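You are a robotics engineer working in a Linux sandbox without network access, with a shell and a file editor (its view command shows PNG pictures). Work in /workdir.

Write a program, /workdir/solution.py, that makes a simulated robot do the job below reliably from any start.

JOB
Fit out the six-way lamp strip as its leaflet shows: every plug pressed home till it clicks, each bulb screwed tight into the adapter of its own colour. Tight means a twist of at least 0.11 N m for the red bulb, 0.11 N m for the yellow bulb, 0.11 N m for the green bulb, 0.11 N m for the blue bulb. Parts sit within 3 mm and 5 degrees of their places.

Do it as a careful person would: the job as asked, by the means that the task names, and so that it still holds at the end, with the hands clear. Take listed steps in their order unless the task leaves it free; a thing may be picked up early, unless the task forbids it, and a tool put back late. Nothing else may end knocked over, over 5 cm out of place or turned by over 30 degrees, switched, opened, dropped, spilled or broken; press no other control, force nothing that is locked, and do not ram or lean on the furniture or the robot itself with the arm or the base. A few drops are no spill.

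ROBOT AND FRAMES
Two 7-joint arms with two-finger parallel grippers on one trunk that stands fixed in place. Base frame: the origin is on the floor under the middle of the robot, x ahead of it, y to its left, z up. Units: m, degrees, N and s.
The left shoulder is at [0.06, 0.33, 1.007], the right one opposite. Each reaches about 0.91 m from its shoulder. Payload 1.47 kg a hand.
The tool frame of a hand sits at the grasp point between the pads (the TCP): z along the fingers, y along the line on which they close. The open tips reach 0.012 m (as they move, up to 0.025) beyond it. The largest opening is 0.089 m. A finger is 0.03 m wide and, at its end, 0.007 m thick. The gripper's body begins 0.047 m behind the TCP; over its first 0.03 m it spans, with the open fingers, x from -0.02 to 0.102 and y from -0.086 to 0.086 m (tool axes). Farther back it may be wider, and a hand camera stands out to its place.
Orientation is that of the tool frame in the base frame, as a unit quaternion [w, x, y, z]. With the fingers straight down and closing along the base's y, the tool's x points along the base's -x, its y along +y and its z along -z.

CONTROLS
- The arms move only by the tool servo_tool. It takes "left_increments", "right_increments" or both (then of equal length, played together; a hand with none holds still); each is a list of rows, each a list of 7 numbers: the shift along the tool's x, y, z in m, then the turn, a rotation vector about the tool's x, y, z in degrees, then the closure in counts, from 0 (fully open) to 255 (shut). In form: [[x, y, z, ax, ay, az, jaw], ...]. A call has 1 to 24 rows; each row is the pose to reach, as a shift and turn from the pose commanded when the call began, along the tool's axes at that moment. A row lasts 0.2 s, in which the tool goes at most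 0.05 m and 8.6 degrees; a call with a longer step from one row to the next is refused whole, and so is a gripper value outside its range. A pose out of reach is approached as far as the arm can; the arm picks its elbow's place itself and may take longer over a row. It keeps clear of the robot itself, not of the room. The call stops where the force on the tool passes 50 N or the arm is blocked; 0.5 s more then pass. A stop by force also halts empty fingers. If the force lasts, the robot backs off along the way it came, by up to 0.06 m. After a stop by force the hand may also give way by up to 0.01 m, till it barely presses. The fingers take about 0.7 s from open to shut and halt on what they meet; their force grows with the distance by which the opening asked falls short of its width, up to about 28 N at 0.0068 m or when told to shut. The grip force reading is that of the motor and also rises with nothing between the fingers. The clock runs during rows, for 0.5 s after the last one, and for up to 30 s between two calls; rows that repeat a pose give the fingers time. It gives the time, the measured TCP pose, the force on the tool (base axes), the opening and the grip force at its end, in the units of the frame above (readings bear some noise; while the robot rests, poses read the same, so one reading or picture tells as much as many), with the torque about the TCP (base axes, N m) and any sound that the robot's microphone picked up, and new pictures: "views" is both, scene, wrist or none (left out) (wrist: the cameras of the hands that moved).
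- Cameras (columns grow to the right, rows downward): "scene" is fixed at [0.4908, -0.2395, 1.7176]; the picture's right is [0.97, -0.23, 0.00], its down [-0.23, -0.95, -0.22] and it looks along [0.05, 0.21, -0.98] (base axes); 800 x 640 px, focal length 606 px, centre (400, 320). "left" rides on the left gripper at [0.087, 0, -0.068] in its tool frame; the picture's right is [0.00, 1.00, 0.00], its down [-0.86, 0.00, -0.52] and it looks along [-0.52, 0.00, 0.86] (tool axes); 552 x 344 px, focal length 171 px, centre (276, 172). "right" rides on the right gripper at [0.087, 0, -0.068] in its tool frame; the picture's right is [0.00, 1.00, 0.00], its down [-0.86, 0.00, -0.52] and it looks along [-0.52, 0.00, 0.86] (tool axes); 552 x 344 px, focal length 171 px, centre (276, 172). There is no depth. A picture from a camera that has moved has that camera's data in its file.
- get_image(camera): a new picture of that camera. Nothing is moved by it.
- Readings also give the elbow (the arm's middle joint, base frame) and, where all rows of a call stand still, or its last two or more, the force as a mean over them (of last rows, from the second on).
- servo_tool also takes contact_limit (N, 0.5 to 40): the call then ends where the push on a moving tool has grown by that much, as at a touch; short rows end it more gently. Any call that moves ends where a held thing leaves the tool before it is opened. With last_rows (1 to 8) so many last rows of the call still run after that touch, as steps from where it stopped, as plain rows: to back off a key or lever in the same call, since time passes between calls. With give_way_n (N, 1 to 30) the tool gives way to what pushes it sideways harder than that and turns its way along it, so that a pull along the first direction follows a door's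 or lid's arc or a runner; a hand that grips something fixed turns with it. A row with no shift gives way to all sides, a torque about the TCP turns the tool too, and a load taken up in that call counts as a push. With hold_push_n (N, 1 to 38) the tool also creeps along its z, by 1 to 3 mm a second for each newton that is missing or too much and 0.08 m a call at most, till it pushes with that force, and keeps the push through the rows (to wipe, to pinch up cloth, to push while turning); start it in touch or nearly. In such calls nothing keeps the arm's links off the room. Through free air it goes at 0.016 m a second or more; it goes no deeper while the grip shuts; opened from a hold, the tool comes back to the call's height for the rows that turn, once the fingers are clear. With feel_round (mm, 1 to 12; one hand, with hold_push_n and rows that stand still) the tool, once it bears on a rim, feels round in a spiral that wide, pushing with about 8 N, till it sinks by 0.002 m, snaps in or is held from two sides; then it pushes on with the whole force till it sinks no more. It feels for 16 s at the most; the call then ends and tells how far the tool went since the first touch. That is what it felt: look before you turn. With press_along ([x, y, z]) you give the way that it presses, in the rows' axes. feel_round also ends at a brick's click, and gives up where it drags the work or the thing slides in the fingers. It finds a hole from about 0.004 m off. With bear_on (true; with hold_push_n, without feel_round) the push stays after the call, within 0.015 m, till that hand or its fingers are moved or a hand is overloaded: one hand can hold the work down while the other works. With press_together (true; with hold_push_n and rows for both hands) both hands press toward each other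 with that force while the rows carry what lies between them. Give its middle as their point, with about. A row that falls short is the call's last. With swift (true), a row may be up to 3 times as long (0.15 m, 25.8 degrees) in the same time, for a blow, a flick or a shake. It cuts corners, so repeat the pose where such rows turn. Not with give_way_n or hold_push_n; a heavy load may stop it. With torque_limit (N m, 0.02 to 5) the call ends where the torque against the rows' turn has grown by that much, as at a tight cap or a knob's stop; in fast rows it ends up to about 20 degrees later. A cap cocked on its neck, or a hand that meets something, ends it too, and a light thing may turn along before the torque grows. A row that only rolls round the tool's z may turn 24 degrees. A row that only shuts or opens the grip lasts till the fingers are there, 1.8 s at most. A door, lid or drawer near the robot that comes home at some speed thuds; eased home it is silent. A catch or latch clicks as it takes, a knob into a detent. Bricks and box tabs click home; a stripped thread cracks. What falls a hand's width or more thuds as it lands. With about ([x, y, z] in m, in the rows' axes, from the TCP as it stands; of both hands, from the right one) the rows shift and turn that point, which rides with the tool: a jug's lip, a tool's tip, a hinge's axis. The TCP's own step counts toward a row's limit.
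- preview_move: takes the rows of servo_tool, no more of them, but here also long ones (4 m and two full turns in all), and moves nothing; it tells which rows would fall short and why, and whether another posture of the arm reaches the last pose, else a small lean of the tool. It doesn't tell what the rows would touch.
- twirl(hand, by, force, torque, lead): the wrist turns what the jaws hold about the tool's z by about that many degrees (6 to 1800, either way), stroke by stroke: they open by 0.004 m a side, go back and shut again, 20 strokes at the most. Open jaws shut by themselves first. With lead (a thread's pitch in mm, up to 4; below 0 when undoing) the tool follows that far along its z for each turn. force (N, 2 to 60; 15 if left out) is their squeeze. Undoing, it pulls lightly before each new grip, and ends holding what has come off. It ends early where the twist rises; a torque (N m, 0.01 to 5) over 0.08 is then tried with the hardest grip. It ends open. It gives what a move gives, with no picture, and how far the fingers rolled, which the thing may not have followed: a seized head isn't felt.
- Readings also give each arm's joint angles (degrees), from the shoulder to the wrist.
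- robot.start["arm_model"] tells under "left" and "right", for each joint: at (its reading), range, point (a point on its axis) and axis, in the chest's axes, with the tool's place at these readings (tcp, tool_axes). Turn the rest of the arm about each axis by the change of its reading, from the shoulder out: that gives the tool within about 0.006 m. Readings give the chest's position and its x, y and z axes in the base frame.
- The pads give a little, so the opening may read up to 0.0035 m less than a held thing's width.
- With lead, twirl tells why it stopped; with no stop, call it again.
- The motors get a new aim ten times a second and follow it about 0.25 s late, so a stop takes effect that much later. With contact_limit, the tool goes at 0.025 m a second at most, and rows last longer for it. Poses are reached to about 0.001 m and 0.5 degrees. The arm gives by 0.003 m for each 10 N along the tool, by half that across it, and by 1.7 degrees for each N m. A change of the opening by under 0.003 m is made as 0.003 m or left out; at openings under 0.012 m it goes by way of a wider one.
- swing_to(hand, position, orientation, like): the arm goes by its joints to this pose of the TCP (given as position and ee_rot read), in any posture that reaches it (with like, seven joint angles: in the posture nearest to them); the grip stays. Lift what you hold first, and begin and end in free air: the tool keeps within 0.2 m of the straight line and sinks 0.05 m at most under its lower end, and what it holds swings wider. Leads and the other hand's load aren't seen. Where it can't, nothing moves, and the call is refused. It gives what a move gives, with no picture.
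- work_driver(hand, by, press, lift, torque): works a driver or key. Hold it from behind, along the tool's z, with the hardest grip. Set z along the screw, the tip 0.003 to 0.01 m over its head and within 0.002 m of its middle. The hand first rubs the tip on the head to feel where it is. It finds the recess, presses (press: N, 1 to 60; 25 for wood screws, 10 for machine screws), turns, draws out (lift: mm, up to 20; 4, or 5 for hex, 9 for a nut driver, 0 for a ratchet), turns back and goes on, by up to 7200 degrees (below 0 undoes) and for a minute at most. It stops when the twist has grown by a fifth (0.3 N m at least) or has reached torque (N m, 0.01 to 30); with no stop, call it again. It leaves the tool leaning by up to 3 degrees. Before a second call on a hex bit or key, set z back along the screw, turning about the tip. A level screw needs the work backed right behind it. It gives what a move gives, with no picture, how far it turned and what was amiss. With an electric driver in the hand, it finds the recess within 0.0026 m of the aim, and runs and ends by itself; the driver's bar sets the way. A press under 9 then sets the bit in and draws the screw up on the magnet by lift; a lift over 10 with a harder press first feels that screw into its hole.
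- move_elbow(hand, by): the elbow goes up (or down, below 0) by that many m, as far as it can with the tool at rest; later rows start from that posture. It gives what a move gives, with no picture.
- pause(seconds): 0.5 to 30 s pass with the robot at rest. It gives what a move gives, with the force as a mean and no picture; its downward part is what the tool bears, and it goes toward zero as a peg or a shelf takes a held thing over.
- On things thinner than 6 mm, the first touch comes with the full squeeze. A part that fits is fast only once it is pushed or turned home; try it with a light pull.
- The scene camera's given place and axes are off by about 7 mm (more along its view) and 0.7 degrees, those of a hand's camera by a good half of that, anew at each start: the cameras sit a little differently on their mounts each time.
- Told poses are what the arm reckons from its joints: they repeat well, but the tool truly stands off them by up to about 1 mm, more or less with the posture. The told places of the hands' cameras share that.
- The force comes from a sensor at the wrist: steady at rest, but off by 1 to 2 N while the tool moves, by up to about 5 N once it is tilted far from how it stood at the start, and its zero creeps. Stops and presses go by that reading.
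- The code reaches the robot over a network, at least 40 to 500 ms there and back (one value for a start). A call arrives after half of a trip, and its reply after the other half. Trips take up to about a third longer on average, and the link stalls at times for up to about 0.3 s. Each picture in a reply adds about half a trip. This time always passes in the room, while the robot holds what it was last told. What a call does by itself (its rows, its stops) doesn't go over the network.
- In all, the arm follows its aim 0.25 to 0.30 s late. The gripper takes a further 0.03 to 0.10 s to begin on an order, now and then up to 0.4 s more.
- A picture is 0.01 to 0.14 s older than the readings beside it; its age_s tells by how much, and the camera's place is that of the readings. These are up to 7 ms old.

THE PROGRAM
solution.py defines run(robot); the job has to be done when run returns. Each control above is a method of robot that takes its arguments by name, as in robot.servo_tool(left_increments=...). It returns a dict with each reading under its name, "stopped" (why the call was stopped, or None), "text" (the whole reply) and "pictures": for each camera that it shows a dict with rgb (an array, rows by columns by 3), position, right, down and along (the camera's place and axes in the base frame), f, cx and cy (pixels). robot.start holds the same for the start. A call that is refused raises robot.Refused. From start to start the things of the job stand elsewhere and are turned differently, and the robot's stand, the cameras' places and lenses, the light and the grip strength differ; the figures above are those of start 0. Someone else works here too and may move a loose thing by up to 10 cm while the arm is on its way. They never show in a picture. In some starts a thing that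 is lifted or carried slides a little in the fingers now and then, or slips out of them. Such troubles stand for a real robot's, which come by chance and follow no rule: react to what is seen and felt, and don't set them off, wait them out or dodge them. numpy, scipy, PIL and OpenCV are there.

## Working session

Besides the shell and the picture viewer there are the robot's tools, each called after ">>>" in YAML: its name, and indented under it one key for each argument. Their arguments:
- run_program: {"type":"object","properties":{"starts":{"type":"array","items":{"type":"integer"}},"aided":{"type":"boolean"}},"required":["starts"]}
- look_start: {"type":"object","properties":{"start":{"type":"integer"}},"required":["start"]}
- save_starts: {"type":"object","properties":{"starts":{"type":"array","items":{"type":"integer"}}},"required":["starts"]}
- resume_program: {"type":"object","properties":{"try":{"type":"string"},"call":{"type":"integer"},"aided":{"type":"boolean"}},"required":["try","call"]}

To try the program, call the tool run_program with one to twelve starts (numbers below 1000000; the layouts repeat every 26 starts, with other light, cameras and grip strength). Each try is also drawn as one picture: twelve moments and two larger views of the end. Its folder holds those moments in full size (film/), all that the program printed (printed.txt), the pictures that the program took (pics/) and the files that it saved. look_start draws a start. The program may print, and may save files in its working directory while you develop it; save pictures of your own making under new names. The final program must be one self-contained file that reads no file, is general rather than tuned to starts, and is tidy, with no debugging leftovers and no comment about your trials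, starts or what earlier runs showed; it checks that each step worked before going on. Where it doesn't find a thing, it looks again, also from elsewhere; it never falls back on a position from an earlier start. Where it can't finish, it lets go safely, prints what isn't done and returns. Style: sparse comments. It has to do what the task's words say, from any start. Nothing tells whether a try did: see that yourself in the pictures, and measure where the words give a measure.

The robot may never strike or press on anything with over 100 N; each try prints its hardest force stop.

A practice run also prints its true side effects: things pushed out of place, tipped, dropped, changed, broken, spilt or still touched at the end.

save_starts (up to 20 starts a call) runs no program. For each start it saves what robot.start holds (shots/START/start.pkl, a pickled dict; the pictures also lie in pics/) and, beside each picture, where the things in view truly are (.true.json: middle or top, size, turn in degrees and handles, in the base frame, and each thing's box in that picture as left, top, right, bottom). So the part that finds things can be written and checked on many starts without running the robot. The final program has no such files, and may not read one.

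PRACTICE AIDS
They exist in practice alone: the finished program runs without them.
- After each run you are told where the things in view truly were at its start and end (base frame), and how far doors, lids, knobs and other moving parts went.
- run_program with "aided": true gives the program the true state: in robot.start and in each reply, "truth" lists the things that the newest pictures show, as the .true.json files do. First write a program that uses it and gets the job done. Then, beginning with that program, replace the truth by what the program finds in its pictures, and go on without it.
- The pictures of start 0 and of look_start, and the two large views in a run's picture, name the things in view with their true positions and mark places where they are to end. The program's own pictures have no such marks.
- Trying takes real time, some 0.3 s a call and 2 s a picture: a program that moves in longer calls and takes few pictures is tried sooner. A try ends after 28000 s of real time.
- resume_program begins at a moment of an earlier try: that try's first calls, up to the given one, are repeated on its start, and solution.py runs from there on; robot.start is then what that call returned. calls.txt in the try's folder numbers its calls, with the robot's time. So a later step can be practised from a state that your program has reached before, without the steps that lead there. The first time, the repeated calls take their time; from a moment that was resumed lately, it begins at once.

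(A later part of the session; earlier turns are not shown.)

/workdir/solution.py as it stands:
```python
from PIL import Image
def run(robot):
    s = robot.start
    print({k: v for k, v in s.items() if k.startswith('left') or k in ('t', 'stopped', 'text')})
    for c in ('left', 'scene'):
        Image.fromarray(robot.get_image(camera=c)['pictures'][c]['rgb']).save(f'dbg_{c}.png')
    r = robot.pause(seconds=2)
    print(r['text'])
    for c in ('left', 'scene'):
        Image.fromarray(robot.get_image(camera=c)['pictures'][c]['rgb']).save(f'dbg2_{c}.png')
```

View /workdir/tmp/a.png

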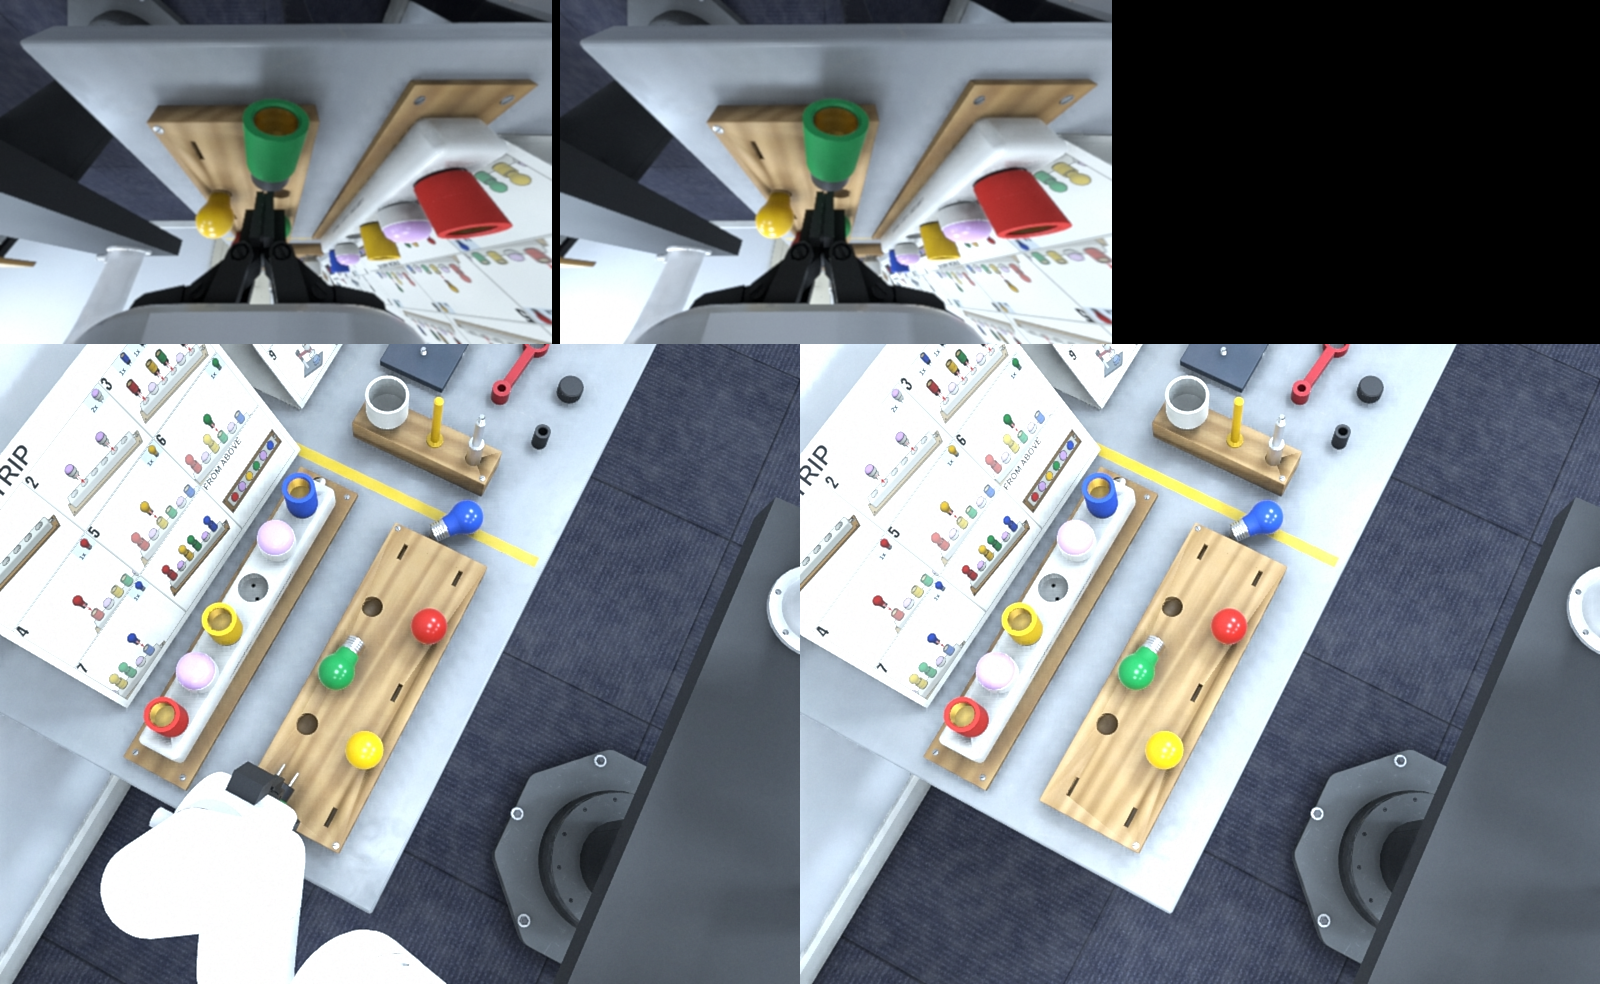

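>>> resume_program:
  try: "050_start230"
  call: 435

```text
start 230: the program ran to its end; ended at 1024 s after 5 calls; force stops 0; side effects: none; picture: runs/052_start230/film.png
truly, at the start (base frame, m): dome night light middle [0.495, 0.02, 0.773], turned -90.0 degrees; dome night light middle [0.41, 0.18, 0.754], turned 160.0 degrees; red bulb adapter middle [0.644, 0.029, 0.75], turned -140.0 degrees; yellow bulb adapter middle [0.632, -0.18, 0.75], turned 143.0 degrees; green bulb adapter middle [0.628, -0.105, 0.75], turned 173.0 degrees; blue bulb adapter middle [0.456, -0.277, 0.75], turned -63.0 degrees; red bulb middle [0.495, -0.066, 0.772], turned -90.0 degrees; yellow bulb middle [0.52, 0.251, 0.749], turned 22.0 degrees; green bulb middle [0.631, -0.029, 0.749], turned -160.0 degrees; blue bulb middle [0.55, -0.234, 0.749], turned 64.0 degrees; stand post middle [0.55, -0.31, 0.8], turned -90.0 degrees; stopper rod middle [0.608, -0.31, 0.806], turned -90.0 degrees; spacer sleeve middle [0.485, -0.395, 0.745], turned -90.0 degrees; bean hopper middle [0.68, -0.31, 0.778], turned -90.0 degrees; clamp knob middle [0.48, -0.485, 0.741], turned -90.0 degrees; swing arm middle [0.56, -0.487, 0.741], turned -96.0 degrees
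truly, at the end (base frame, m): dome night light middle [0.715, 0.116, 0.781], turned -45.0 degrees; dome night light middle [0.715, -0.076, 0.781], turned -45.0 degrees; red bulb adapter middle [0.715, 0.18, 0.785], turned -45.0 degrees; yellow bulb adapter middle [0.715, 0.052, 0.785], turned -45.0 degrees; green bulb adapter middle [0.565, 0.204, 0.775], turned -5.0 degrees; blue bulb adapter middle [0.715, -0.14, 0.785], turned -45.0 degrees; red bulb middle [0.495, -0.066, 0.772], turned -90.0 degrees; yellow bulb middle [0.494, 0.106, 0.772], turned 69.0 degrees; green bulb middle [0.57, 0.02, 0.773], turned -175.0 degrees; blue bulb middle [0.532, -0.223, 0.749], turned 135.0 degrees
{'stopped': None, 'text': 't: 1018.3\nleft_position: [0.0713, 0.6601, 1.0976]\nleft_ee_rot: [0.001, 0.276, 0.961, 0.002]\nleft_force: [0.4, -0.4, 1.6]\nleft_wrist_torque: [0.07, 0.07, 0.0]\nleft_finger_gap: 0.0\nleft_finger_force: 22.9\nleft_joint angles: [-90.6, -28.3, 1.8, 122.1, 1.1, 86.1, 58.8]\nleft_elbow: [0.0632, 0.237, 1.29]\nright_position: [0.0726, -0.6601, 1.0969]\nright_ee_rot: [-0.001, 0.971, -0.241, -0.001]\nright_force: [0.1, 0.2, 0.3]\nright_wrist_torque: [-0.02, 0.05, 0.03]\nright_finger_gap: 0.0484\nright_finger_force: 0.0\nright_joint angles: [-70.6, -29.1, -12.6, 122.1, -6.1, 86.6, -53.3]\nright_elbow: [0.017, -0.242, 1.288]\nchest position: [0.0001, -0.0001, 1.0071]\nchest axes: [[1.0, 0.0, 0.0], [0.0, 1.0, 0.0001], [0.0, -0.0001, 1.0]]', 't': 1018.3, 'left_position': [0.0713, 0.6601, 1.0976], 'left_ee_rot': [0.001, 0.276, 0.961, 0.002], 'left_force': [0.4, -0.4, 1.6], 'left_wrist_torque': [0.07, 0.07, 0.0], 'left_finger_gap': 0.0, 'left_finger_force': 22.9, 'left_joint angles': [-90.6, -28.3, 1.8, 122.1, 1.1, 86.1, 58.8], 'left_elbow': [0.0632, 0.237, 1.29]}
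t: 1022.6
left_position: [0.0715, 0.66, 1.0973]
left_ee_rot: [0.001, 0.276, 0.961, 0.001]
left_force: [0.4, -0.3, 1.1]
left_mean force: [0.4, -0.29, 1.1]
left_wrist_torque: [0.07, 0.08, 0.0]
left_finger_gap: 0.0
left_finger_force: 22.6
left_joint angles: [-90.6, -28.4, 1.8, 122.2, 1.0, 86.0, 58.9]
left_elbow: [0.0632, 0.237, 1.29]
right_position: [0.0726, -0.66, 1.097]
right_ee_rot: [-0.001, 0.971, -0.241, -0.001]
right_force: [0.0, 0.4, 0.3]
right_mean force: [0.06, 0.26, 0.39]
right_wrist_torque: [-0.05, 0.03, 0.03]
right_finger_gap: 0.0484
right_finger_force: 0.0
right_joint angles: [-70.6, -29.1, -12.6, 122.1, -6.1, 86.6, -53.3]
right_elbow: [0.017, -0.242, 1.288]
chest position: [0.0001, -0.0, 1.0071]
chest axes: [[1.0, 0.0, 0.0], [0.0, 1.0, 0.0], [0.0, 0.0, 1.0]]
```

```bash
cd /workdir && cp tmp/final_v1.py solution.py && cat runs/04[89]_*/printed.txt runs/050_*/printed.txt | grep -v "^\s*$" | sed -E 's/(red|yellow|green|blue|lilac) //g; s/^[0-9. ]+s? ?//' | cut -c1-90 | sort | uniq -c | sort -rn | head -30; cat lg.sh lf.sh; cat exp/dev.py | head -150
```

```text
     34 The lamp strip is fitted out.
     12 the bulb is not where it was
     12 not found: adapter
      6 out of the arm's reach
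      5 the adapter slipped from the fingers
      4 the adapter is not where it was
      3 the arm was held up: stopped (left hand): the held thing left the tool; the commanded pose
      3 no way to bring the adapter to its place
      2 no way to bring the night light to its place
      2 Not done: adapter, bulb, bulb, bulb, bulb
      1 the pins of the adapter do not find their holes
      1 the night light slipped from the fingers
      1 the fingers did not get hold of the night light
      1 the bulb does not go in
      1 the bulb does not get tight
      1 the arm was held up: stopped (right hand): the held thing left the tool; the commanded pos
      1 the adapter does not go in
      1 the adapter did not click
      1 something holds the adapter down
#!/bin/bash
# terse log: plans, setbacks, odd calls
for d in "$@"; do echo "## $d"; grep -E "plan |SETBACK|REFUSED|MISSING|heard|NOTE" $d/log.txt | sed -E 's/\[[^]]*\] g/g/; s/ T \[[^]]*\]//; s/cost /c/; s/slant /sl/; s/roll /ro/; s/open /op/' | cut -c1-150 | awk '{k=$3 $4 $5 $6 $7; if(k!=l||$3!="plan")print; l=k}'; done
#!/bin/bash
# full log from call $2 (to $3)
sed -E 's/the commanded pose.*//; s/stopped in row/STOP/; s/ \((left|right) hand\)//; s/the torque grew by the amount asked/torque/; s/\(.(contact_limit|hold_push_n|torque_limit|feel_round)., ([0-9.]+)\)/\1=\2/g; s/contact_limit/cl/; s/hold_push_n/push/; s/torque_limit/tl/; s/^ +//; s/, /,/g; s/  +/ /g' runs/$1/log.txt | awk -v a=${2:-0} -v b=${3:-99999} '$1>=a && $1<=b' | cut -c1-${W:-170}
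import pickle,time,os
np.set_printoptions(precision=1,suppress=True,linewidth=250)
class Proxy:
    def __init__(s,r,n=0): s.r=r; s.n=n; s.start=r.start; s.Refused=r.Refused; s.t=0; s.truth=None; s.log=open('log.txt','w'); s.pics=open('pics.pkl','wb')
    def __getattr__(s,k):
        def f(**a):
            try: o=getattr(s.r,k)(**a)
            except s.r.Refused as e: say('REFUSED',k,a.get('hand'),np.rint(a.get('like',[])).astype(int),np.array(a.get('position',[]))*1e3,str(e)[:20]); raise
            s.n+=1
            if k=='get_image': s.truth=o.get('truth'); s.pic=o['pictures'][a['camera']]; return o
            s.t=o['t']; h=a.get('hand') or [x for x in a if 'incr' in x][0].split('_')[0]
            ex=[l[:170].replace('the commanded pose is now the measured one','').replace('the force on the tool changed by as much as was asked','force') for l in o['text'].split('\n') if not l.startswith(('t:','left','right','chest'))]
            opt={x:v for x,v in a.items() if x in('contact_limit','hold_push_n','torque_limit','feel_round','swift')}
            print('    ',s.n,o['t'],h[0],k[:5],len(a.get(h+'_increments',[])),*opt.items(),np.array(o[h+'_position'])*1e3,'g',round(o[h+'_finger_gap']*1e3,1),'F',o[h+'_force'],'T',o[h+'_wrist_torque'],np.rint(o[h+'_joint angles']).astype(int) if k=='swing_to' else '',*ex,file=s.log,flush=True)
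            return o
        return f
PX=None
def say(*a):
    if PX: print(PX.n,round(PX.t),*a,file=PX.log,flush=True)
def tname(p): return 'dome night light' if p.kind=='night light' else f'{p.colour} bulb'+' adapter'*(p.kind=='adapter')
def err(p,pose=None):
    pose=pose or p.pose; m=pose.at(EZ*(p.shape.top+p.shape.foot)/2); T=[t for t in (PX.truth or []) if t['name']==tname(p)]
    s=f'{p.name} {m*1e3} tilt {angle_between(pose.z,EZ):.0f}'
    if not T: return s
    t=min(T,key=lambda t:np.linalg.norm(m-t['centre']))
    return s+f' ERR {(m-t["centre"])*1e3} tilt {t["tilt"]} yaw {t["yaw"]} pins {bearing(pose.R[:,0]):.0f}/{np.degrees(np.arcsin(pose.R[2,0])):.0f}'
def hook(owner,name,before=None,after=None):
    f=getattr(owner,name) if owner else globals()[name]
    def g(*a,**k):
        if before: before(*a,**k)
        t=time.process_time()
        try: r=f(*a,**k)
        except Setback as e:
            if not hasattr(e,'told'): e.told=1; say('SETBACK',e)
            raise
        if after: after(r,time.process_time()-t,*a,**k)
        return r
    setattr(owner,name,g) if owner else globals().__setitem__(name,g)
def state(c): return dict(bench=c.bench,mounts=c.mounts,parts=[(p.pose,p.tries,p in c.fitted) for p in c.parts],gauged=[v.camera for v in c.gauge_views],hands=[(h.aim,h.jaw,h.load and (h.load.kind,h.load.colour,h.load.pose),h.parked,h.lens) for h in c.hands],flags=[(p.inspected,p.pins_known,p.rests) for p in c.parts],held=[h.part and c.parts.index(h.part) for h in c.hands])
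def plain(x):
    if isinstance(x,Pose): return {'P':(x.p,x.R)}
    if isinstance(x,Bench): return {'B':(plain(x.rack),plain(x.strip))}
    if isinstance(x,dict): return {k:plain(v) for k,v in x.items()}
    if isinstance(x,(list,tuple)): return [plain(v) for v in x]
    return x
def unplain(x):
    if isinstance(x,dict): return Pose(*x['P']) if 'P' in x else Bench(*map(unplain,x['B'])) if 'B' in x else {k:unplain(v) for k,v in x.items()}
    return [unplain(v) for v in x] if isinstance(x,list) else x
def keep(c,v): pickle.dump(dict(n=PX.n,pic=PX.pic,cam=v.camera,gap=v.gap,truth=PX.truth,state=plain(state(c))),PX.pics); PX.pics.flush()
def checkpoint(c,*a,**k):
    pickle.dump((plain(state(c)),c.readings|{'pictures':{}},[{k:plain(x) for k,x in v.__dict__.items() if k not in('screens','masks')}|{'rgb':v.rgb.astype(np.float16)} for v in c.gauge_views] if not os.path.exists('g%d'%len(c.gauge_views)) else None),open(f'cp{PX.n}.pkl','wb')); open('g%d'%len(c.gauge_views),'a').write(f'{PX.n} '); say('== checkpoint')
def restore(c,folder,n):
    st,rd,gv=pickle.load(open(f'{folder}/cp{n}.pkl','rb')); st=unplain(st)
    gv=gv or pickle.load(open(f'{folder}/cp%s.pkl'%open(f'{folder}/g%d'%len(st['gauged'])).read().split()[0],'rb'))[2]
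    c.bench,c.mounts=st['bench'],st['mounts']; c.readings.update(rd)
    for d in gv:
        v=View.__new__(View); v.__dict__.update(unplain(d)); v.rgb=v.rgb.astype(np.float32); v.masks={}; v.glare=np.float32(getattr(v,'glare',0*v.rgb[...,0])); v.screens=gripper_boxes(v.tool,v.gap,False) if v.tool else []; c.gauge_views.append(v)
    for p,(pose,tries,f) in zip(c.parts,st['parts']):
        p.pose,p.tries=pose,tries
        if f: c.fitted.append(p)
    for p,f in zip(c.parts,st.get('flags',[])): p.inspected,p.pins_known,p.rests=f
    for h,(aim,jaw,load,parked,lens) in zip(c.hands,st['hands']): h.aim,h.jaw,h.load,h.parked,h.lens=aim,jaw,load and Part(*load),parked,lens
    for h,k in zip(c.hands,st.get('held',[None,None])): h.part=None if k is None else c.parts[k]
def slant(pl): z=pl.tool.R.T@pl.part.pose.z; return round(np.degrees(np.arctan2(z[0],-z[2])))
def hold(pl): l=pl.part.moved(pl.tool.inverse()@pl.part.pose); return ('END' if l.endwise else f'sl{slant(pl)} d{(tip_reach(2*l.shape.radius)-l.centre[2])*1e3:.0f}')+f' op{pl.opening*1e3:.0f}'
def install():
    hook(Cell,'look',after=lambda v,t,c,h:(keep(c,v),say(' look',v.matches,'drift',(v.drift.at(v.tool.at([0,0,.06]))-v.tool.at([0,0,.06]))*1e3)))
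    hook(Cell,'overview',after=lambda v,t,c:keep(c,v))
    hook(Cell,'gauge',after=lambda r,t,c,h:t>.05 and say('gauge',h.name,c.bench.rack.p*1e3,round(bearing(c.bench.rack.R[:,0]),2),c.bench.rack.local(c.bench.strip.p)*1e3,c.mounts[h.name]*1e3,[v.matches for v in c.gauge_views],f'{t:.1f}s'))
    hook(Cell,'recognise',after=lambda r,t,c,v,w,*a:[say('  found',err(p) if p.pose else p.name+' MISSING') for p in w]+[say(f'  {t:.1f}s')])
    hook(Cell,'review',after=lambda r,t,c,p:say(' review',err(p)))
    hook(Cell,'inspect',after=lambda r,t,c,h,p,q:say(' inspect',err(p)))
    hook(Cell,'go'); hook(Cell,'survey')
    hook(None,'next_move',after=lambda r,t,c,p,a:say('plan',(r[1].__name__ if r[1] else 'screw'),r[0].goal.sweep,r[0].part.name,r[0].hand.name,'cost %.2f'%r[0].cost,'slant',slant(r[0]),'roll %.0f'%np.degrees(np.arcsin(r[0].tool.R[2,1])),'open %.0f'%(r[0].opening*1e3),f'{t:.1f}s'))
    hook(None,'check_load',after=lambda v,t,c,h:say(' load',h.load.centre*1e3,h.load.pose.z*57.3,err(h.load,v@c.views[-1].tool@h.load.pose)))
    hook(None,'lower',after=lambda r,t,*a:say(' lower -> %.1f'%(r*1e3)))
    hook(None,'advance',before=checkpoint)
    hook(None,'pick',before=lambda c,p:say('NOTE pick',p.part.name,p.hand.name,'cost %.2f'%p.cost,hold(p),'->%.0f'%(p.goal.depth*1e3)))
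    hook(None,'boxed_in',after=lambda r,t,c:say('NOTE boxed',[p.name for p in r],f'{t:.0f}s'))
    hook(None,'recover',before=checkpoint)
    hook(Turner,'tighten',after=lambda r,t,s:say(' tighten',r,'%.3f'%s.twist()))
    hook(Turner,'run_down',after=lambda r,t,s,p:say(' run_down',r,'%.3f'%s.twist()))
    hook(None,'screw_in',after=lambda r,t,c,p:say('NOTE screwed',p.part.name,round(p.part.turned),'sw',p.goal.sweep,'sl',SL[0],(p.part.pose.p-c.adapter(p.part).mouth(720).p)*1e3),before=lambda c,p:SL.__setitem__(0,slant(p)))
    hook(Turner,'release',after=lambda r,t,s:say(' NOTE bore %.3f'%r if r>.1 else ' bore %.3f'%r,'at %.0f'%s.angle))
SL=[0]
real_run=run
def run(robot):
    global PX
    install()
    if RESUME:
        robot.start['pictures']=pickle.load(open('/workdir/shots/0/start.pkl','rb'))['pictures']
        st,rd,_=pickle.load(open('/workdir/runs/%s/cp%d.pkl'%RESUME,'rb')); robot.start.update({k:v for k,v in rd.items() if k not in robot.start})
        PX=Proxy(robot,RESUME[1]); steps=kit(); cell=Cell(PX,sum(steps,[])); restore(cell,'/workdir/runs/'+RESUME[0],RESUME[1]); ONWARD(cell,steps)
    else:
        PX=Proxy(robot); FROM_START(PX)
RESUME=None; FROM_START=real_run; ONWARD=work
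```

```bash
cd /workdir && cat src/g_plan.py
```

```text
# ---------------------------------------------------------------- planning

# A slant is the angle between the fingers and the part's axis; below zero the camera is on the foot's side.
TOP_SLANTS = (0, 12, -12, 24, -24, 36, -36)
SIDE_SLANTS = (58, 66, 74, 50, 82, -50, -66, -78)
STEM_SLANTS = (-66, -58, -74, -82, -50)
ANY_SLANTS = (90, -90, 78, -78, 102, -102, 66, -66, 114, -114, 50, -50, 126, -126)
# How far the fingertips reach past the part's axis, and the risk of that.
FIRM_DEPTHS = ((0.0105, 0), (0.0065, 0.4), (0.003, 1.6))
ANY_DEPTHS = (*FIRM_DEPTHS, (0, 2.2), (-0.003, 3.2))
APPROACH, LIFT, HOVER, ENOUGH_ROOM = 0.05, 0.046, 0.011, 0.006

# A roll is a turn about the part's own axis.
Grasp = namedtuple("Grasp", "cost tool opening roll")
Seat = namedtuple("Seat", "cost tool pose roll")
Plan = namedtuple("Plan", "cost hand part tool opening posture goal")


def loose_gap(load):
    return min(load.width + 0.007, FULL_GAP)


def room_at(body, tools, solids, advances):
    p, R = np.array([t.p for t in tools]), np.array([t.R for t in tools])
    return np.min([body.room(p + by * R[:, :, 2], R, solids, ENOUGH_ROOM) for by in advances], 0)


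def side_holds(part, slants, depths=FIRM_DEPTHS, heights=None):
    """Ways to hold a part across its axis: the part posed in the tool frame, and a cost."""
    shape = part.shape
    for slant, (k, height), (depth, risk) in product(slants, enumerate(heights or shape.holds), depths):
        axis = turn(EY, -slant) @ -EZ
        cost = 0.25 * k + risk + 0.008 * abs(abs(slant) - abs(slants[0]))
        yield part.moved(along((tip_reach(2 * shape.radius) - depth) * EZ - height * axis, axis, EY)), cost


def end_holds(part):
    """Ways to hold a part from end to end, for where no finger fits beside it."""
    shape = part.shape
    skews, dip = ((0,), 0) if shape.pins else ((0, -12, 12), 12)
    for sign, skew, offset, (depth, risk) in product((1, -1), skews, (0, -0.007, 0.007), ((0.012, 0.8), (0.007, 1.4))):
        axis = turn(EZ, skew) @ turn(EX, -sign * dip) @ (sign * EY)
        middle = offset * EX + (tip_reach(shape.top - shape.foot) - depth) * EZ
        load = part.moved(along(middle - (shape.top + shape.foot) / 2 * axis, axis))
        yield load.moved(load.pose.shifted(-load.span.mean() * EY)), risk + 0.04 * abs(skew) + 60 * abs(offset)


def grasps(part, load, solids):
    """Clear grasps that give this hold, best first."""
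    frame = part.pose if part.upright else along(part.pose.p, part.pose.z, np.cross(EZ, part.pose.z))
    rolls = range(0, 360, 15 if part.upright else 10)
    tools = {roll: frame @ level(0, 0, 0, roll) @ load.pose.inverse() for roll in rolls}
    tools = {roll: tool for roll, tool in tools.items() if tool.z[2] < -0.6 and abs(tool.R[2, 1]) < 0.66}
    best = {}
    for opening in {min(load.width + 2 * play, FULL_GAP) for play in (0.006, 0.004, 0.0025) if tools}:
        growth = tip_reach(load.width) - tip_reach(opening)
        room = room_at(gripper(opening), tools.values(), solids, (growth, -0.02))
        for (roll, tool), r in zip(tools.items(), np.minimum(room, (opening - load.width) / 2)):
            cost = 4 * shortfall(r, ENOUGH_ROOM) + 1.5 * tool.R[2, 1] ** 2
            if r > 0.0005 and (roll not in best or cost < best[roll].cost):
                best[roll] = Grasp(cost, tool, opening, roll)
    return sorted(best.values(), key=lambda g: g.cost)


class Goal:
    """Places for a part. depth: how far it goes in; keyed: it fits only as given or half a turn on;
    sweep: how far it has to turn there, either way."""

    def __init__(self, sites, holds, depth, keyed=False, sweep=0):
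        self.sites, self.holds, self.depth, self.keyed, self.sweep = sites, holds, depth, keyed, sweep
        self.lying = any(site.z[2] < 0.9 for site in sites)

    def seats(self, load, solids):
        """Clear tool poses that put the part there."""
        body, seats = gripper(loose_gap(load), fine=False), []
        for site in self.sites:
            ways = [(site @ level(0, 0, 0, roll), roll) for roll in range(0, 360, 15)]
            ways = [(pose @ load.pose.inverse(), pose, roll) for pose, roll in ways]
            if self.lying:
                ways = [min(ways, key=lambda w: w[0].z[2])]
            room = room_at(body, [w[0] for w in ways], solids, [0])
            room = np.min([np.roll(room, k) for k in range(-(self.sweep // 15), self.sweep // 15 + 1)], 0)
            seats += [Seat(3 * shortfall(r, ENOUGH_ROOM), *way) for r, way in zip(room, ways) if r > 0.0005]
        return seats

    def station(self, seat):
        """The hover pose, then the poses that the arm has to reach."""
        turned = [about(seat.pose.p, seat.pose.z, k * self.sweep) @ seat.tool for k in (-1, 1) if self.sweep]
        return [seat.tool.shifted((self.depth + HOVER) * EZ), seat.tool, *turned]


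def within_reach(hand, options, count):
    """The best few grasps or seats, judged also by how far out the wrist is."""
    shoulder, ranked = hand.chain.shoulder, []
    for k, option in enumerate(options):
        span = np.linalg.norm(option.tool.at(-0.247 * EZ) - shoulder)
        lean = option.tool.z[:2] @ unit(shoulder - option.tool.p)[:2]
        if 0.2 < span < 0.725:
            ranked.append((option.cost + 12 * max(span - 0.62, 0.36 - span, 0) + 0.3 * lean, k))
    return [options[k] for _, k in sorted(ranked)[:count]]


def plan_move(part, goal, hands, solids, luck):
    """The cheapest way to take a part that also lets the same hand put it at the goal, or None."""
    ways = []
    for load, cost in goal.holds:
        picks = grasps(part, load, solids)
        if picks:
            ways.append((cost + picks[0].cost + load.stem_hidden + luck(), load, picks))
    best = None
    for least, load, picks in sorted(ways, key=lambda w: w[0]):
        if best and best.cost < least + 0.8:
            break
        seats = goal.seats(load, solids)
        for hand in hands:
            near_seats, near_picks = within_reach(hand, seats, 16), within_reach(hand, picks, 24 if part.upright else 3)
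            if not (near_seats and near_picks):
                continue
            stations = [(g.tool @ Pose(-APPROACH * EZ), g.tool) for g in near_picks]
            q_pick, pick_cost = hand.chain.postures(stations, hand.q, solids)
            q_seat, seat_cost = hand.chain.postures([goal.station(s) for s in near_seats], hand.q, solids)
            pick_cost += np.array([[g.cost + luck()] for g in near_picks]) + 0.3 * effort(hand.q, q_pick)
            seat_cost += np.array([[s.cost] for s in near_seats])
            way = np.array([[np.inf if goal.keyed and (g.roll - s.roll) % 180 else np.linalg.norm(g.tool.p - s.tool.p)
                             for s in near_seats] for g in near_picks])
            onward = seat_cost + way[:, None, :, None] + effort(q_pick[:, :, None, None], q_seat)
            total = pick_cost + onward.min((2, 3))
            i, k = np.unravel_index(total.argmin(), total.shape)
            whole = total[i, k] + least - picks[0].cost + 0.5 * hand.parked
            if whole < (best.cost if best else np.inf):
                best = Plan(whole, hand, part, near_picks[i].tool, near_picks[i].opening, q_pick[i, k], goal)
    return best


def plan_turning(part, hands, solids, luck):
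    """The best grip from above for turning a part to and fro where it stands, or None."""
    ways = [(cost + 40 / sweep + luck(), sweep, load) for load, cost in side_holds(part, TOP_SLANTS)
            for sweep in (75, 45, 30, 15)]
    best = None
    for least, sweep, load in sorted(ways, key=lambda w: w[0]):
        if best and best.cost < least + 0.8:
            break
        goal = Goal([part.pose], [], 0, sweep=sweep)
        seats = goal.seats(load, solids)
        for hand in hands:
            if near := within_reach(hand, seats, 16):
                stations = [[s.tool @ Pose(-APPROACH * EZ), *goal.station(s)[1:]] for s in near]
                q, cost = hand.chain.postures(stations, hand.q, solids)
                cost += least + np.array([[s.cost] for s in near]) + 0.3 * effort(hand.q, q) + 0.5 * hand.parked
                i, k = np.unravel_index(cost.argmin(), cost.shape)
                if cost[i, k] < (best.cost if best else np.inf):
                    best = Plan(cost[i, k], hand, part, near[i].tool, loose_gap(load), q[i, k], goal)
    return best
```

```bash
cd /workdir && for f in $(grep -l "held thing left" runs/0[34]*/log.txt); do d=$(dirname $f); grep -n "held thing left" $f | grep -v SETBACK | while IFS=: read n rest; do echo "$(basename $d) $(head -$n $f | grep 'NOTE pick' | tail -1 | cut -d' ' -f1,5-) | $(echo $rest | sed -E 's/ F \[.*stopped/ stop/; s/\((left|right) hand\).*//' | cut -c1-90)"; done; done; ls -d runs/0[34]*/log.txt | wc -l; cat runs/0[34]*/log.txt | grep -c "NOTE pick"
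```

```text
035_start71 191 yellow adapter left cost 2.57 sl-50 d1 op49 ->19 | 198 405.1 l servo 3 [556. 41. 807.2] g 0.0 stop in row 3 
035_start71 272 yellow adapter left cost 5.89 sl66 d-0 op49 ->19 | 280 581.0 l servo 3 [555.4 44.1 810.7] g 0.0 stop in row 3 
035_start71 357 yellow adapter left cost 3.61 sl66 d10 op49 ->19 | 365 764.8 l servo 4 [567.4 45.3 857.7] g 0.0 stop in row 4 
035_start71 377 yellow adapter right cost 1.98 sl-66 d10 op53 ->14 | 386 807.3 r servo 5 [571.6 43. 864.6] g 0.0 stop in row 4 
035_start71 398 yellow adapter right cost 1.71 sl-78 d6 op53 ->14 | 406 848.5 r servo 5 [570.5 47.3 866.7] g 24.0 stop in row 4 
035_start71 417 yellow adapter left cost 2.54 sl-50 d10 op53 ->19 | 428 890.9 l servo 5 [570.1 41.1 859.9] g 0.0 stop in row 4 
035_start71 438 yellow adapter right cost 2.66 sl-50 d10 op53 ->19 | 448 929.7 r swing 0 [553.1 27.4 799.6] g 0.0 stop 
035_start71 456 yellow adapter right cost 3.26 sl-50 d7 op53 ->19 | 466 967.2 r swing 0 [546.9 52. 798.6] g 0.0 stop 
035_start71 475 yellow adapter right cost 4.16 sl-50 d11 op53 ->19 | 486 1010.8 r servo 5 [562.2 44.7 866.3] g 0.0 stop in row 4 
035_start71 496 yellow adapter left cost 2.08 sl78 d10 op53 ->14 | 506 1054.5 l servo 5 [576.8 42.7 864.1] g 0.0 stop in row 4 
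035_start71 541 yellow adapter left cost 1.87 sl90 d11 op53 ->14 | 552 1156.5 l servo 5 [576.3 46.7 867.2] g 0.0 stop in row 4 
036_start71 207 yellow adapter left cost 3.37 sl66 d6 op46 ->19 | 216 464.9 l servo 2 [560.7 49.7 808.4] g 0.0 stop in row 2 
036_start71 288 yellow adapter left cost 3.51 sl66 d7 op49 ->19 | 299 652.4 l servo 2 [557.5 51.5 826.9] g 0.0 stop in row 2 
036_start71 386 yellow adapter right cost 1.81 sl-78 d6 op53 ->14 | 394 851.0 r servo 2 [579. 41.1 813.9] g 0.0 stop in row 2 
036_start71 403 yellow adapter right cost 1.32 sl78 d11 op53 ->14 | 413 892.0 r swing 0 [579.6 19.9 823.5] g 0.0 stop 
036_start71 421 yellow adapter right cost 2.99 sl90 d6 op53 ->14 | 431 935.0 r servo 4 [585.5 35.7 871.7] g 0.0 stop in row 4 
036_start71 440 yellow adapter left cost 2.71 sl90 d3 op53 ->14 | 451 978.5 l servo 4 [559.5 48.9 848.9] g 0.0 stop in row 3 
036_start79 182 yellow adapter left cost 2.39 sl74 d4 op49 ->19 | 191 370.3 l swing 0 [ 352.7 -219.4 864. ] g 0.0 stop 
041_start19 15 yellow adapter left cost 3.80 sl66 d6 op46 ->19 | 31 86.7 l servo 3 [556.6 47.4 803.6] g 13.9 stop in row 3 
041_start71 15 yellow adapter right cost 2.75 sl74 d6 op49 ->19 | 30 80.7 r servo 3 [542.9 39.7 794.4] g 0.0 stop in row 3 
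041_start97 15 yellow adapter left cost 2.84 sl66 d6 op46 ->19 | 22 64.7 l servo 24 ('hold_push_n', 15) [540.7 30.7 788.8] g 0.0 stop in row 10 
041_start97 15 yellow adapter left cost 2.84 sl66 d6 op46 ->19 | 23 66.6 l servo 8 ('hold_push_n', 1) [538.6 31.2 788.4] g 0.0 stop in row 6 
046_start71 15 yellow adapter right cost 1.85 sl-90 d6 op49 ->14 | 22 57.3 r servo 24 [565.3 58.8 820. ] g 0.0 stop in row 24 
046_start71 35 yellow adapter left cost 1.51 sl-90 d11 op53 ->14 | 42 98.7 l servo 24 [573.5 54.2 838.8] g 0.0 stop in row 24 
046_start71 52 yellow adapter right cost 2.44 sl90 d6 op53 ->14 | 62 143.1 r servo 24 [557.5 62.8 816.8] g 0.0 stop in row 24 
046_start97 15 yellow adapter left cost 2.31 sl-90 d11 op46 ->14 | 24 65.5 l servo 2 [566.4 58.2 815.3] g 0.0 stop in row 1 
046_start97 37 yellow adapter right cost 3.85 sl90 d3 op49 ->14 | 48 118.4 r servo 2 [567.7 51.8 823. ] g 0.0 stop in row 1 
048_start204 53 green bulb left cost 5.04 sl-78 d0 op53 ->14 | 62 154.1 l swing 0 [562.6 34.2 824.3] g 0.0 stop 
048_start204 214 red adapter left cost 0.79 sl0 d11 op53 ->31 | 223 505.5 l servo 24 ('contact_limit', 7) [576.3 106.1 855.6] g 7.2 stop in row 24 
048_start204 270 yellow adapter left cost 1.16 sl74 d11 op53 ->19 | 278 639.8 l swing 0 [557.4 255.4 876.6] g 0.0 stop 
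049_start204 261 yellow adapter left cost 1.44 sl12 d3 op53 ->31 | 271 618.6 l swing 0 [625.2 89.4 863.2] g 0.0 stop 
049_start215 51 night light right cost 3.62 sl-90 d-0 op55 ->14 | 60 172.0 r swing 0 [ 645.2 -112.6 824.1] g 0.0 stop 
049_start215 258 red adapter right cost 1.47 sl-50 d7 op53 ->19 | 266 672.4 r servo 24 [350.7 -42.4 799.7] g 0.0 stop in row 19 
91
1401
```

```bash
cd /workdir && cat src/e_arm.py; grep -n "TABLE_CORNER" src/*.py; sed -n '/^class Bench/,/^class Body/p' src/b_solids.py | head -80
```

```text
# ---------------------------------------------------------------- arms

# Balls round the links at zero angles: the joint they follow, ahead of and above the shoulder, radius.
LINK_BALLS = np.array([(0, 0, -0.2, 0.065), (0, 0, -0.1, 0.065), (0, 0, 0, 0.075), (2, 0, 0.1, 0.065),
                       (2, 0, 0.2, 0.06), (3, 0.05, 0.29, 0.075), (4, -0.01, 0.36, 0.055), (4, -0.025, 0.44, 0.05),
                       (5, -0.025, 0.52, 0.055), (5, -0.025, 0.61, 0.07), (6, -0.1, 0.62, 0.05),
                       (6, -0.1, 0.68, 0.047), (7, -0.1, 0.76, 0.06), (7, -0.1, 0.84, 0.055), (7, -0.19, 0.8, 0.035)])
ARM_BALLS = 12
USUAL_ANGLES = ([-0.5, -0.2, -0.7, 1, -2.6, -1, -2.7], [0.5, 0.8, 0.7, 2.2, 2.6, 1.8, 2.7])
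# The other arm's root while it is parked: toward the middle and above its shoulder.
PARKED_BALLS = np.array([(0, -0.1), (0, 0), (0.05, 0.09), (0.095, 0.18), (0.095, 0.28)])


class Chain:
    """The kinematics of one arm, for many postures at once."""

    def __init__(self, start, hand):
        model = start["arm_model"][hand]
        chest = Pose(start["chest position"], np.transpose(start["chest axes"]))
        self.at = np.radians(model["at"])
        self.low, self.high = np.radians(model["range"]).T
        self.pivots, self.axes = chest.at(model["point"]), unit(model["axis"]) @ chest.R.T
        self.end = chest @ Pose(model["tcp"], Rotation.from_matrix(np.transpose(model["tool_axes"])).as_matrix())
        self.crosses = np.cross(np.eye(3), self.axes[:, None])
        self.shoulder, self.random = self.pivots[1], np.random.default_rng(0)
        self.neighbour = self.shoulder * [1, -1, 1] + PARKED_BALLS @ [np.sign(self.shoulder[1]) * EY, EZ]
        self.owners, self.radii = LINK_BALLS[:, 0].astype(int), LINK_BALLS[:, 3]
        R, t = (a[0, self.owners] for a in self.links(np.zeros((1, 7))))
        self.centres = np.einsum("kij,ki->kj", R, self.shoulder + LINK_BALLS[:, 1:3] @ [EX, EZ] - t)

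    def links(self, q):
        R, t = np.zeros((len(q), 8, 3, 3)), np.zeros((len(q), 8, 3))
        R[:, 0] = np.eye(3)
        for i, (K, pivot) in enumerate(zip(self.crosses, self.pivots)):
            by = (q[:, i] - self.at[i])[:, None, None]
            R[:, i + 1] = R[:, i] @ (np.eye(3) + np.sin(by) * K + (1 - np.cos(by)) * (K @ K))
            t[:, i + 1] = t[:, i] + (R[:, i] - R[:, i + 1]) @ pivot
        return R, t

    def tool(self, q):
        """Place, axes and Jacobian of the tool. A shift of 0.25 m counts like a turn of one radian."""
        R, t = self.links(q)
        p = R[:, 7] @ self.end.p + t[:, 7]
        axes, pivots = (np.einsum("nkij,kj->nki", R[:, :7], v) for v in (self.axes, self.pivots))
        return p, R[:, 7] @ self.end.R, np.concatenate([4 * np.cross(axes, p[:, None] - pivots - t[:, :7]), axes], 2)

    def balls(self, q):
        R, t = (a[:, self.owners] for a in self.links(q))
        return np.einsum("nkij,kj->nki", R, self.centres) + t

    def solve(self, p, R, q, rounds=30):
        """Postures near q that reach p and, unless it is None, R; and which of them do."""
        for _ in range(rounds):
            at, axes, J = self.tool(q)
            error = 4 * (p - at)
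            if R is not None:
                M = R @ axes.transpose(0, 2, 1)
                sine = (M[:, [2, 0, 1], [1, 2, 0]] - M[:, [1, 2, 0], [2, 0, 1]]) / 2
                angle = np.arctan2(np.linalg.norm(sine, axis=1), (np.trace(M, axis1=1, axis2=2) - 1) / 2)
                error = np.c_[error, unit(sine) * angle[:, None]]
            J = J[..., :error.shape[1]]
            damped = J.transpose(0, 2, 1) @ J + 0.002 * np.eye(J.shape[2])
            step = (J @ np.linalg.solve(damped, error[..., None]))[..., 0]
            q = np.clip(q + step / np.maximum(1, np.abs(step).max(1, keepdims=True) / 0.5),
                        self.low + 0.1, self.high - 0.1)
        return q, np.linalg.norm(error, axis=1) < 0.003

    def room(self, q, solids):
        """How far the links stay from the solids, and the hand and wrist from the roots of both arms."""
        balls = self.balls(q)
        own = np.linalg.norm(balls[:, 9:, None] - balls[:, None, :5], axis=3) - self.radii[9:, None] - self.radii[:5]
        other = np.linalg.norm(balls[:, 8:, None] - self.neighbour, axis=3) - self.radii[8:, None] - 0.07
        return np.min([own.min((1, 2)) - 0.018, other.min((1, 2)) - 0.055,
                       clearance(balls[:, 3:ARM_BALLS], self.radii[3:ARM_BALLS], solids, 0.03)], 0)

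    def strain(self, q):
        """A cost for postures near the joints' ends, near a singularity, or with the elbow swung out."""
        slack = np.minimum(q - self.low, self.high - q)
        ease = np.linalg.svd(self.tool(q)[2], compute_uv=False)[:, -1]
        return (12 * (np.maximum(0.5 - slack, 0) ** 2).sum(1) + 60 * np.maximum(0.3 - ease, 0) ** 2
                + 0.4 * q[:, 2] ** 2)

    def postures(self, stations, near, solids, seeds=12):
        """For stations (hover pose, working pose, further poses): postures at the hover pose and their costs."""
        hover, work, *further = ([np.repeat([getattr(pose, k) for pose in poses], seeds, 0) for k in "pR"]
                                 for poses in zip(*stations))
        out = work[0] - self.shoulder
        q = self.random.uniform(*USUAL_ANGLES, (len(out), 7))
        q[:, 0] += np.arctan2(out[:, 1], out[:, 0]) * np.sign(self.axes[0, 2])
        q[1::2, 4] /= 4
        q[::seeds] = near
        q, fine = self.solve(*work, q, 25)
        cost, room = self.strain(q), self.room(q, solids)
        for p, R in (*further, hover):
            moved, reached = self.solve(p, R, q, 8)
            fine &= reached
            change = np.abs(moved - q).max(1) - np.linalg.norm(R - work[1], axis=(1, 2))
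            cost = np.maximum(cost, self.strain(moved) + 3 * np.maximum(change - 0.5, 0))
            room = np.minimum(room, self.room(moved, solids))
        cost = np.where(fine & (room > 0.004), cost + 2 * shortfall(room, 0.025), np.inf)
        return moved.reshape(-1, seeds, 7), cost.reshape(-1, seeds)

    def passable(self, first, last, body, solids, margin, ceiling, stride):
        q = np.linspace(first, last, 3 + int(np.abs(last - first).max() / 0.06))
        p, R, _ = self.tool(q)
        stray = np.linalg.norm(np.cross(p - p[0], unit(p[-1] - p[0])), axis=1).max()
        return (np.abs(last - first).max() < stride and stray < (0.15 if np.isinf(ceiling) else 0.05)
                and p[:, 2].max() < ceiling and p[:, 2].min() > p[[0, -1], 2].min() - 0.035
                and self.room(q, solids).min() > min(0.004, self.room(q[:1], solids)[0] - 0.002)
                and body.room(p, R, solids, 0.02).min() > margin)

    def route(self, first, last, body, solids, keep_low, stride=np.inf, least_rise=0.0):
        """Postures to swing through from first to last, as few and as low as can be, or None."""
        p, R, _ = self.tool(np.array([first, last]))
        room = body.room(p, R, solids, 0.02).min()
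        margin = min(0.012, room - 0.3 * abs(room) - 0.1 * MM)
        count = 3 + int(max(np.abs(last - first).max() / 0.45, np.linalg.norm(p[1] - p[0]) / 0.1))
        out = (p - self.shoulder) * [1, 1, 0]
        radii = np.linspace(*np.linalg.norm(out, axis=1), count)
        bow = radii[:, None] * heading(np.linspace(*map(bearing, out), count))
        for rise, bend in product(least_rise + np.array([0, 0.03, 0.06, 0.1, 0.16, 0.24, 0.32]), (0.3, 1, -0.4)):
            line = (1 - bend) * np.linspace(*p, count) + bend * (self.shoulder + bow)
            line[:, 2] = np.maximum(np.linspace(*p[:, 2], count), p[:, 2].min() + rise)
            ends = self.solve(line[[0, -1]], R, np.array([first, last]), 12)[0]
            path = np.vstack([first, self.solve(line, None, np.linspace(*ends, count), 12)[0], last])
            ceiling, hops = line[:, 2].max() + 0.04 if keep_low else np.inf, [0]
            while hops[-1] is not None and hops[-1] < len(path) - 1:
                hops.append(next((k for k in range(len(path) - 1, hops[-1], -1) if self.passable(
                    path[hops[-1]], path[k], body, solids, margin, ceiling, stride)), None))
            if hops[-1] is not None:
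                return path[hops[1:]]
        return None


def effort(first, last):
    change = np.abs(last - first)
    return 0.15 * change.max(-1) + 0.05 * change.sum(-1) + 0.25 * change[..., 4]
src/a_geom.py:20:TABLE_CORNER = np.array([-248, -136]) * MM
src/j_job.py:103:        return (cell.bench.rack.local(bearings)[:, :2] - TABLE_CORNER).min()
class Bench:
    """The fixed things, placed by the rack and the strip."""

    def __init__(self, rack, strip):
        self.rack, self.strip = rack, strip

    @property
    def table(self):
        return self.rack.p[2] - RACK_HEIGHT

    def fixtures(self):
        rack, strip = RACK_HALF, STRIP_HALF
        return [Box(self.rack, np.r_[-rack, -RACK_HEIGHT], np.r_[rack, 0]),
                Box(self.strip, np.r_[-strip, -STRIP_HEIGHT], np.r_[strip, 0])]

    def surroundings(self):
        """Table, the strip's board, the leaflets, the wall and the next kit, each with room to spare."""
        table = self.rack @ Pose(-RACK_HEIGHT * EZ)
        spans = [((-700, -500, -300), (900, 600, 0)), ((-226, 134, 0), (226, 226, 6.5)),
                 ((-900, 410, 0), (900, 700, 900)), ((297, -18, 0), (363, 192, 26)), ((317, 2, 0), (343, 87, 139)),
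                 ((300, 115, 0), (360, 175, 94)), ((398, -75, 0), (900, 230, 60))]
        leaning = table @ Pose([0, 0.222, 0], turn(EX, -24))
        return ([Box(table, np.multiply(a, MM), np.multiply(b, MM)) for a, b in spans]
                + [Box(leaning, np.array([-0.25, 0, 0]), np.array([0.9, 0.15, 0.3]))])

    def burial(self, points):
        """How deep the deepest of the points lies within the table, the rack or the strip."""
        depth = self.table - points[:, 2]
        for box, frame, wells, radius in zip(self.fixtures(), (self.rack, self.strip), (HOLES, SOCKETS),
                                             (HOLE_RADIUS, SOCKET_RADIUS)):
            beside = np.linalg.norm(frame.local(points)[:, None, :2] - wells[:, :2], axis=2).min(1) - radius
            depth = np.maximum(depth, np.minimum(-box.distance(points), beside))
        return depth.max()

    def edges(self):
        """Rims of holes and sockets: points, tangents, the way from dark to bright, and on which fixture."""
        rims = []
        pins = [s + k * PIN_SPREAD * heading(SOCKET_TURN) - SOCKET_DEPTH * EZ for s in SOCKETS for k in (-1, 1)]
        for frame, which, centres, radius, count in ((self.rack, 0, HOLES, HOLE_RADIUS, 20),
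                                                     (self.strip, 1, SOCKETS, SOCKET_RADIUS, 24),
                                                     (self.strip, 1, pins, PIN_HOLE_RADIUS, 6)):
            out = heading(np.arange(count) * 360 / count)
            rims += [(frame.at(c + radius * out), out @ frame.R.T, np.full(count, which)) for c in centres]
        out = np.array([EX, -EX] + 3 * [EY] + 3 * [-EY])
        spots = out * np.r_[SLOT_HALF, 0] + np.outer([0, 0, -8, 0, 8, -8, 0, 8], EX) * MM
        rims += [(self.rack.at(c + spots), out @ self.rack.R.T, np.zeros(8, int)) for c in SLOTS]
        points, out, which = (np.concatenate(a) for a in zip(*rims))
        return points, np.cross(EZ, out), out, which
```

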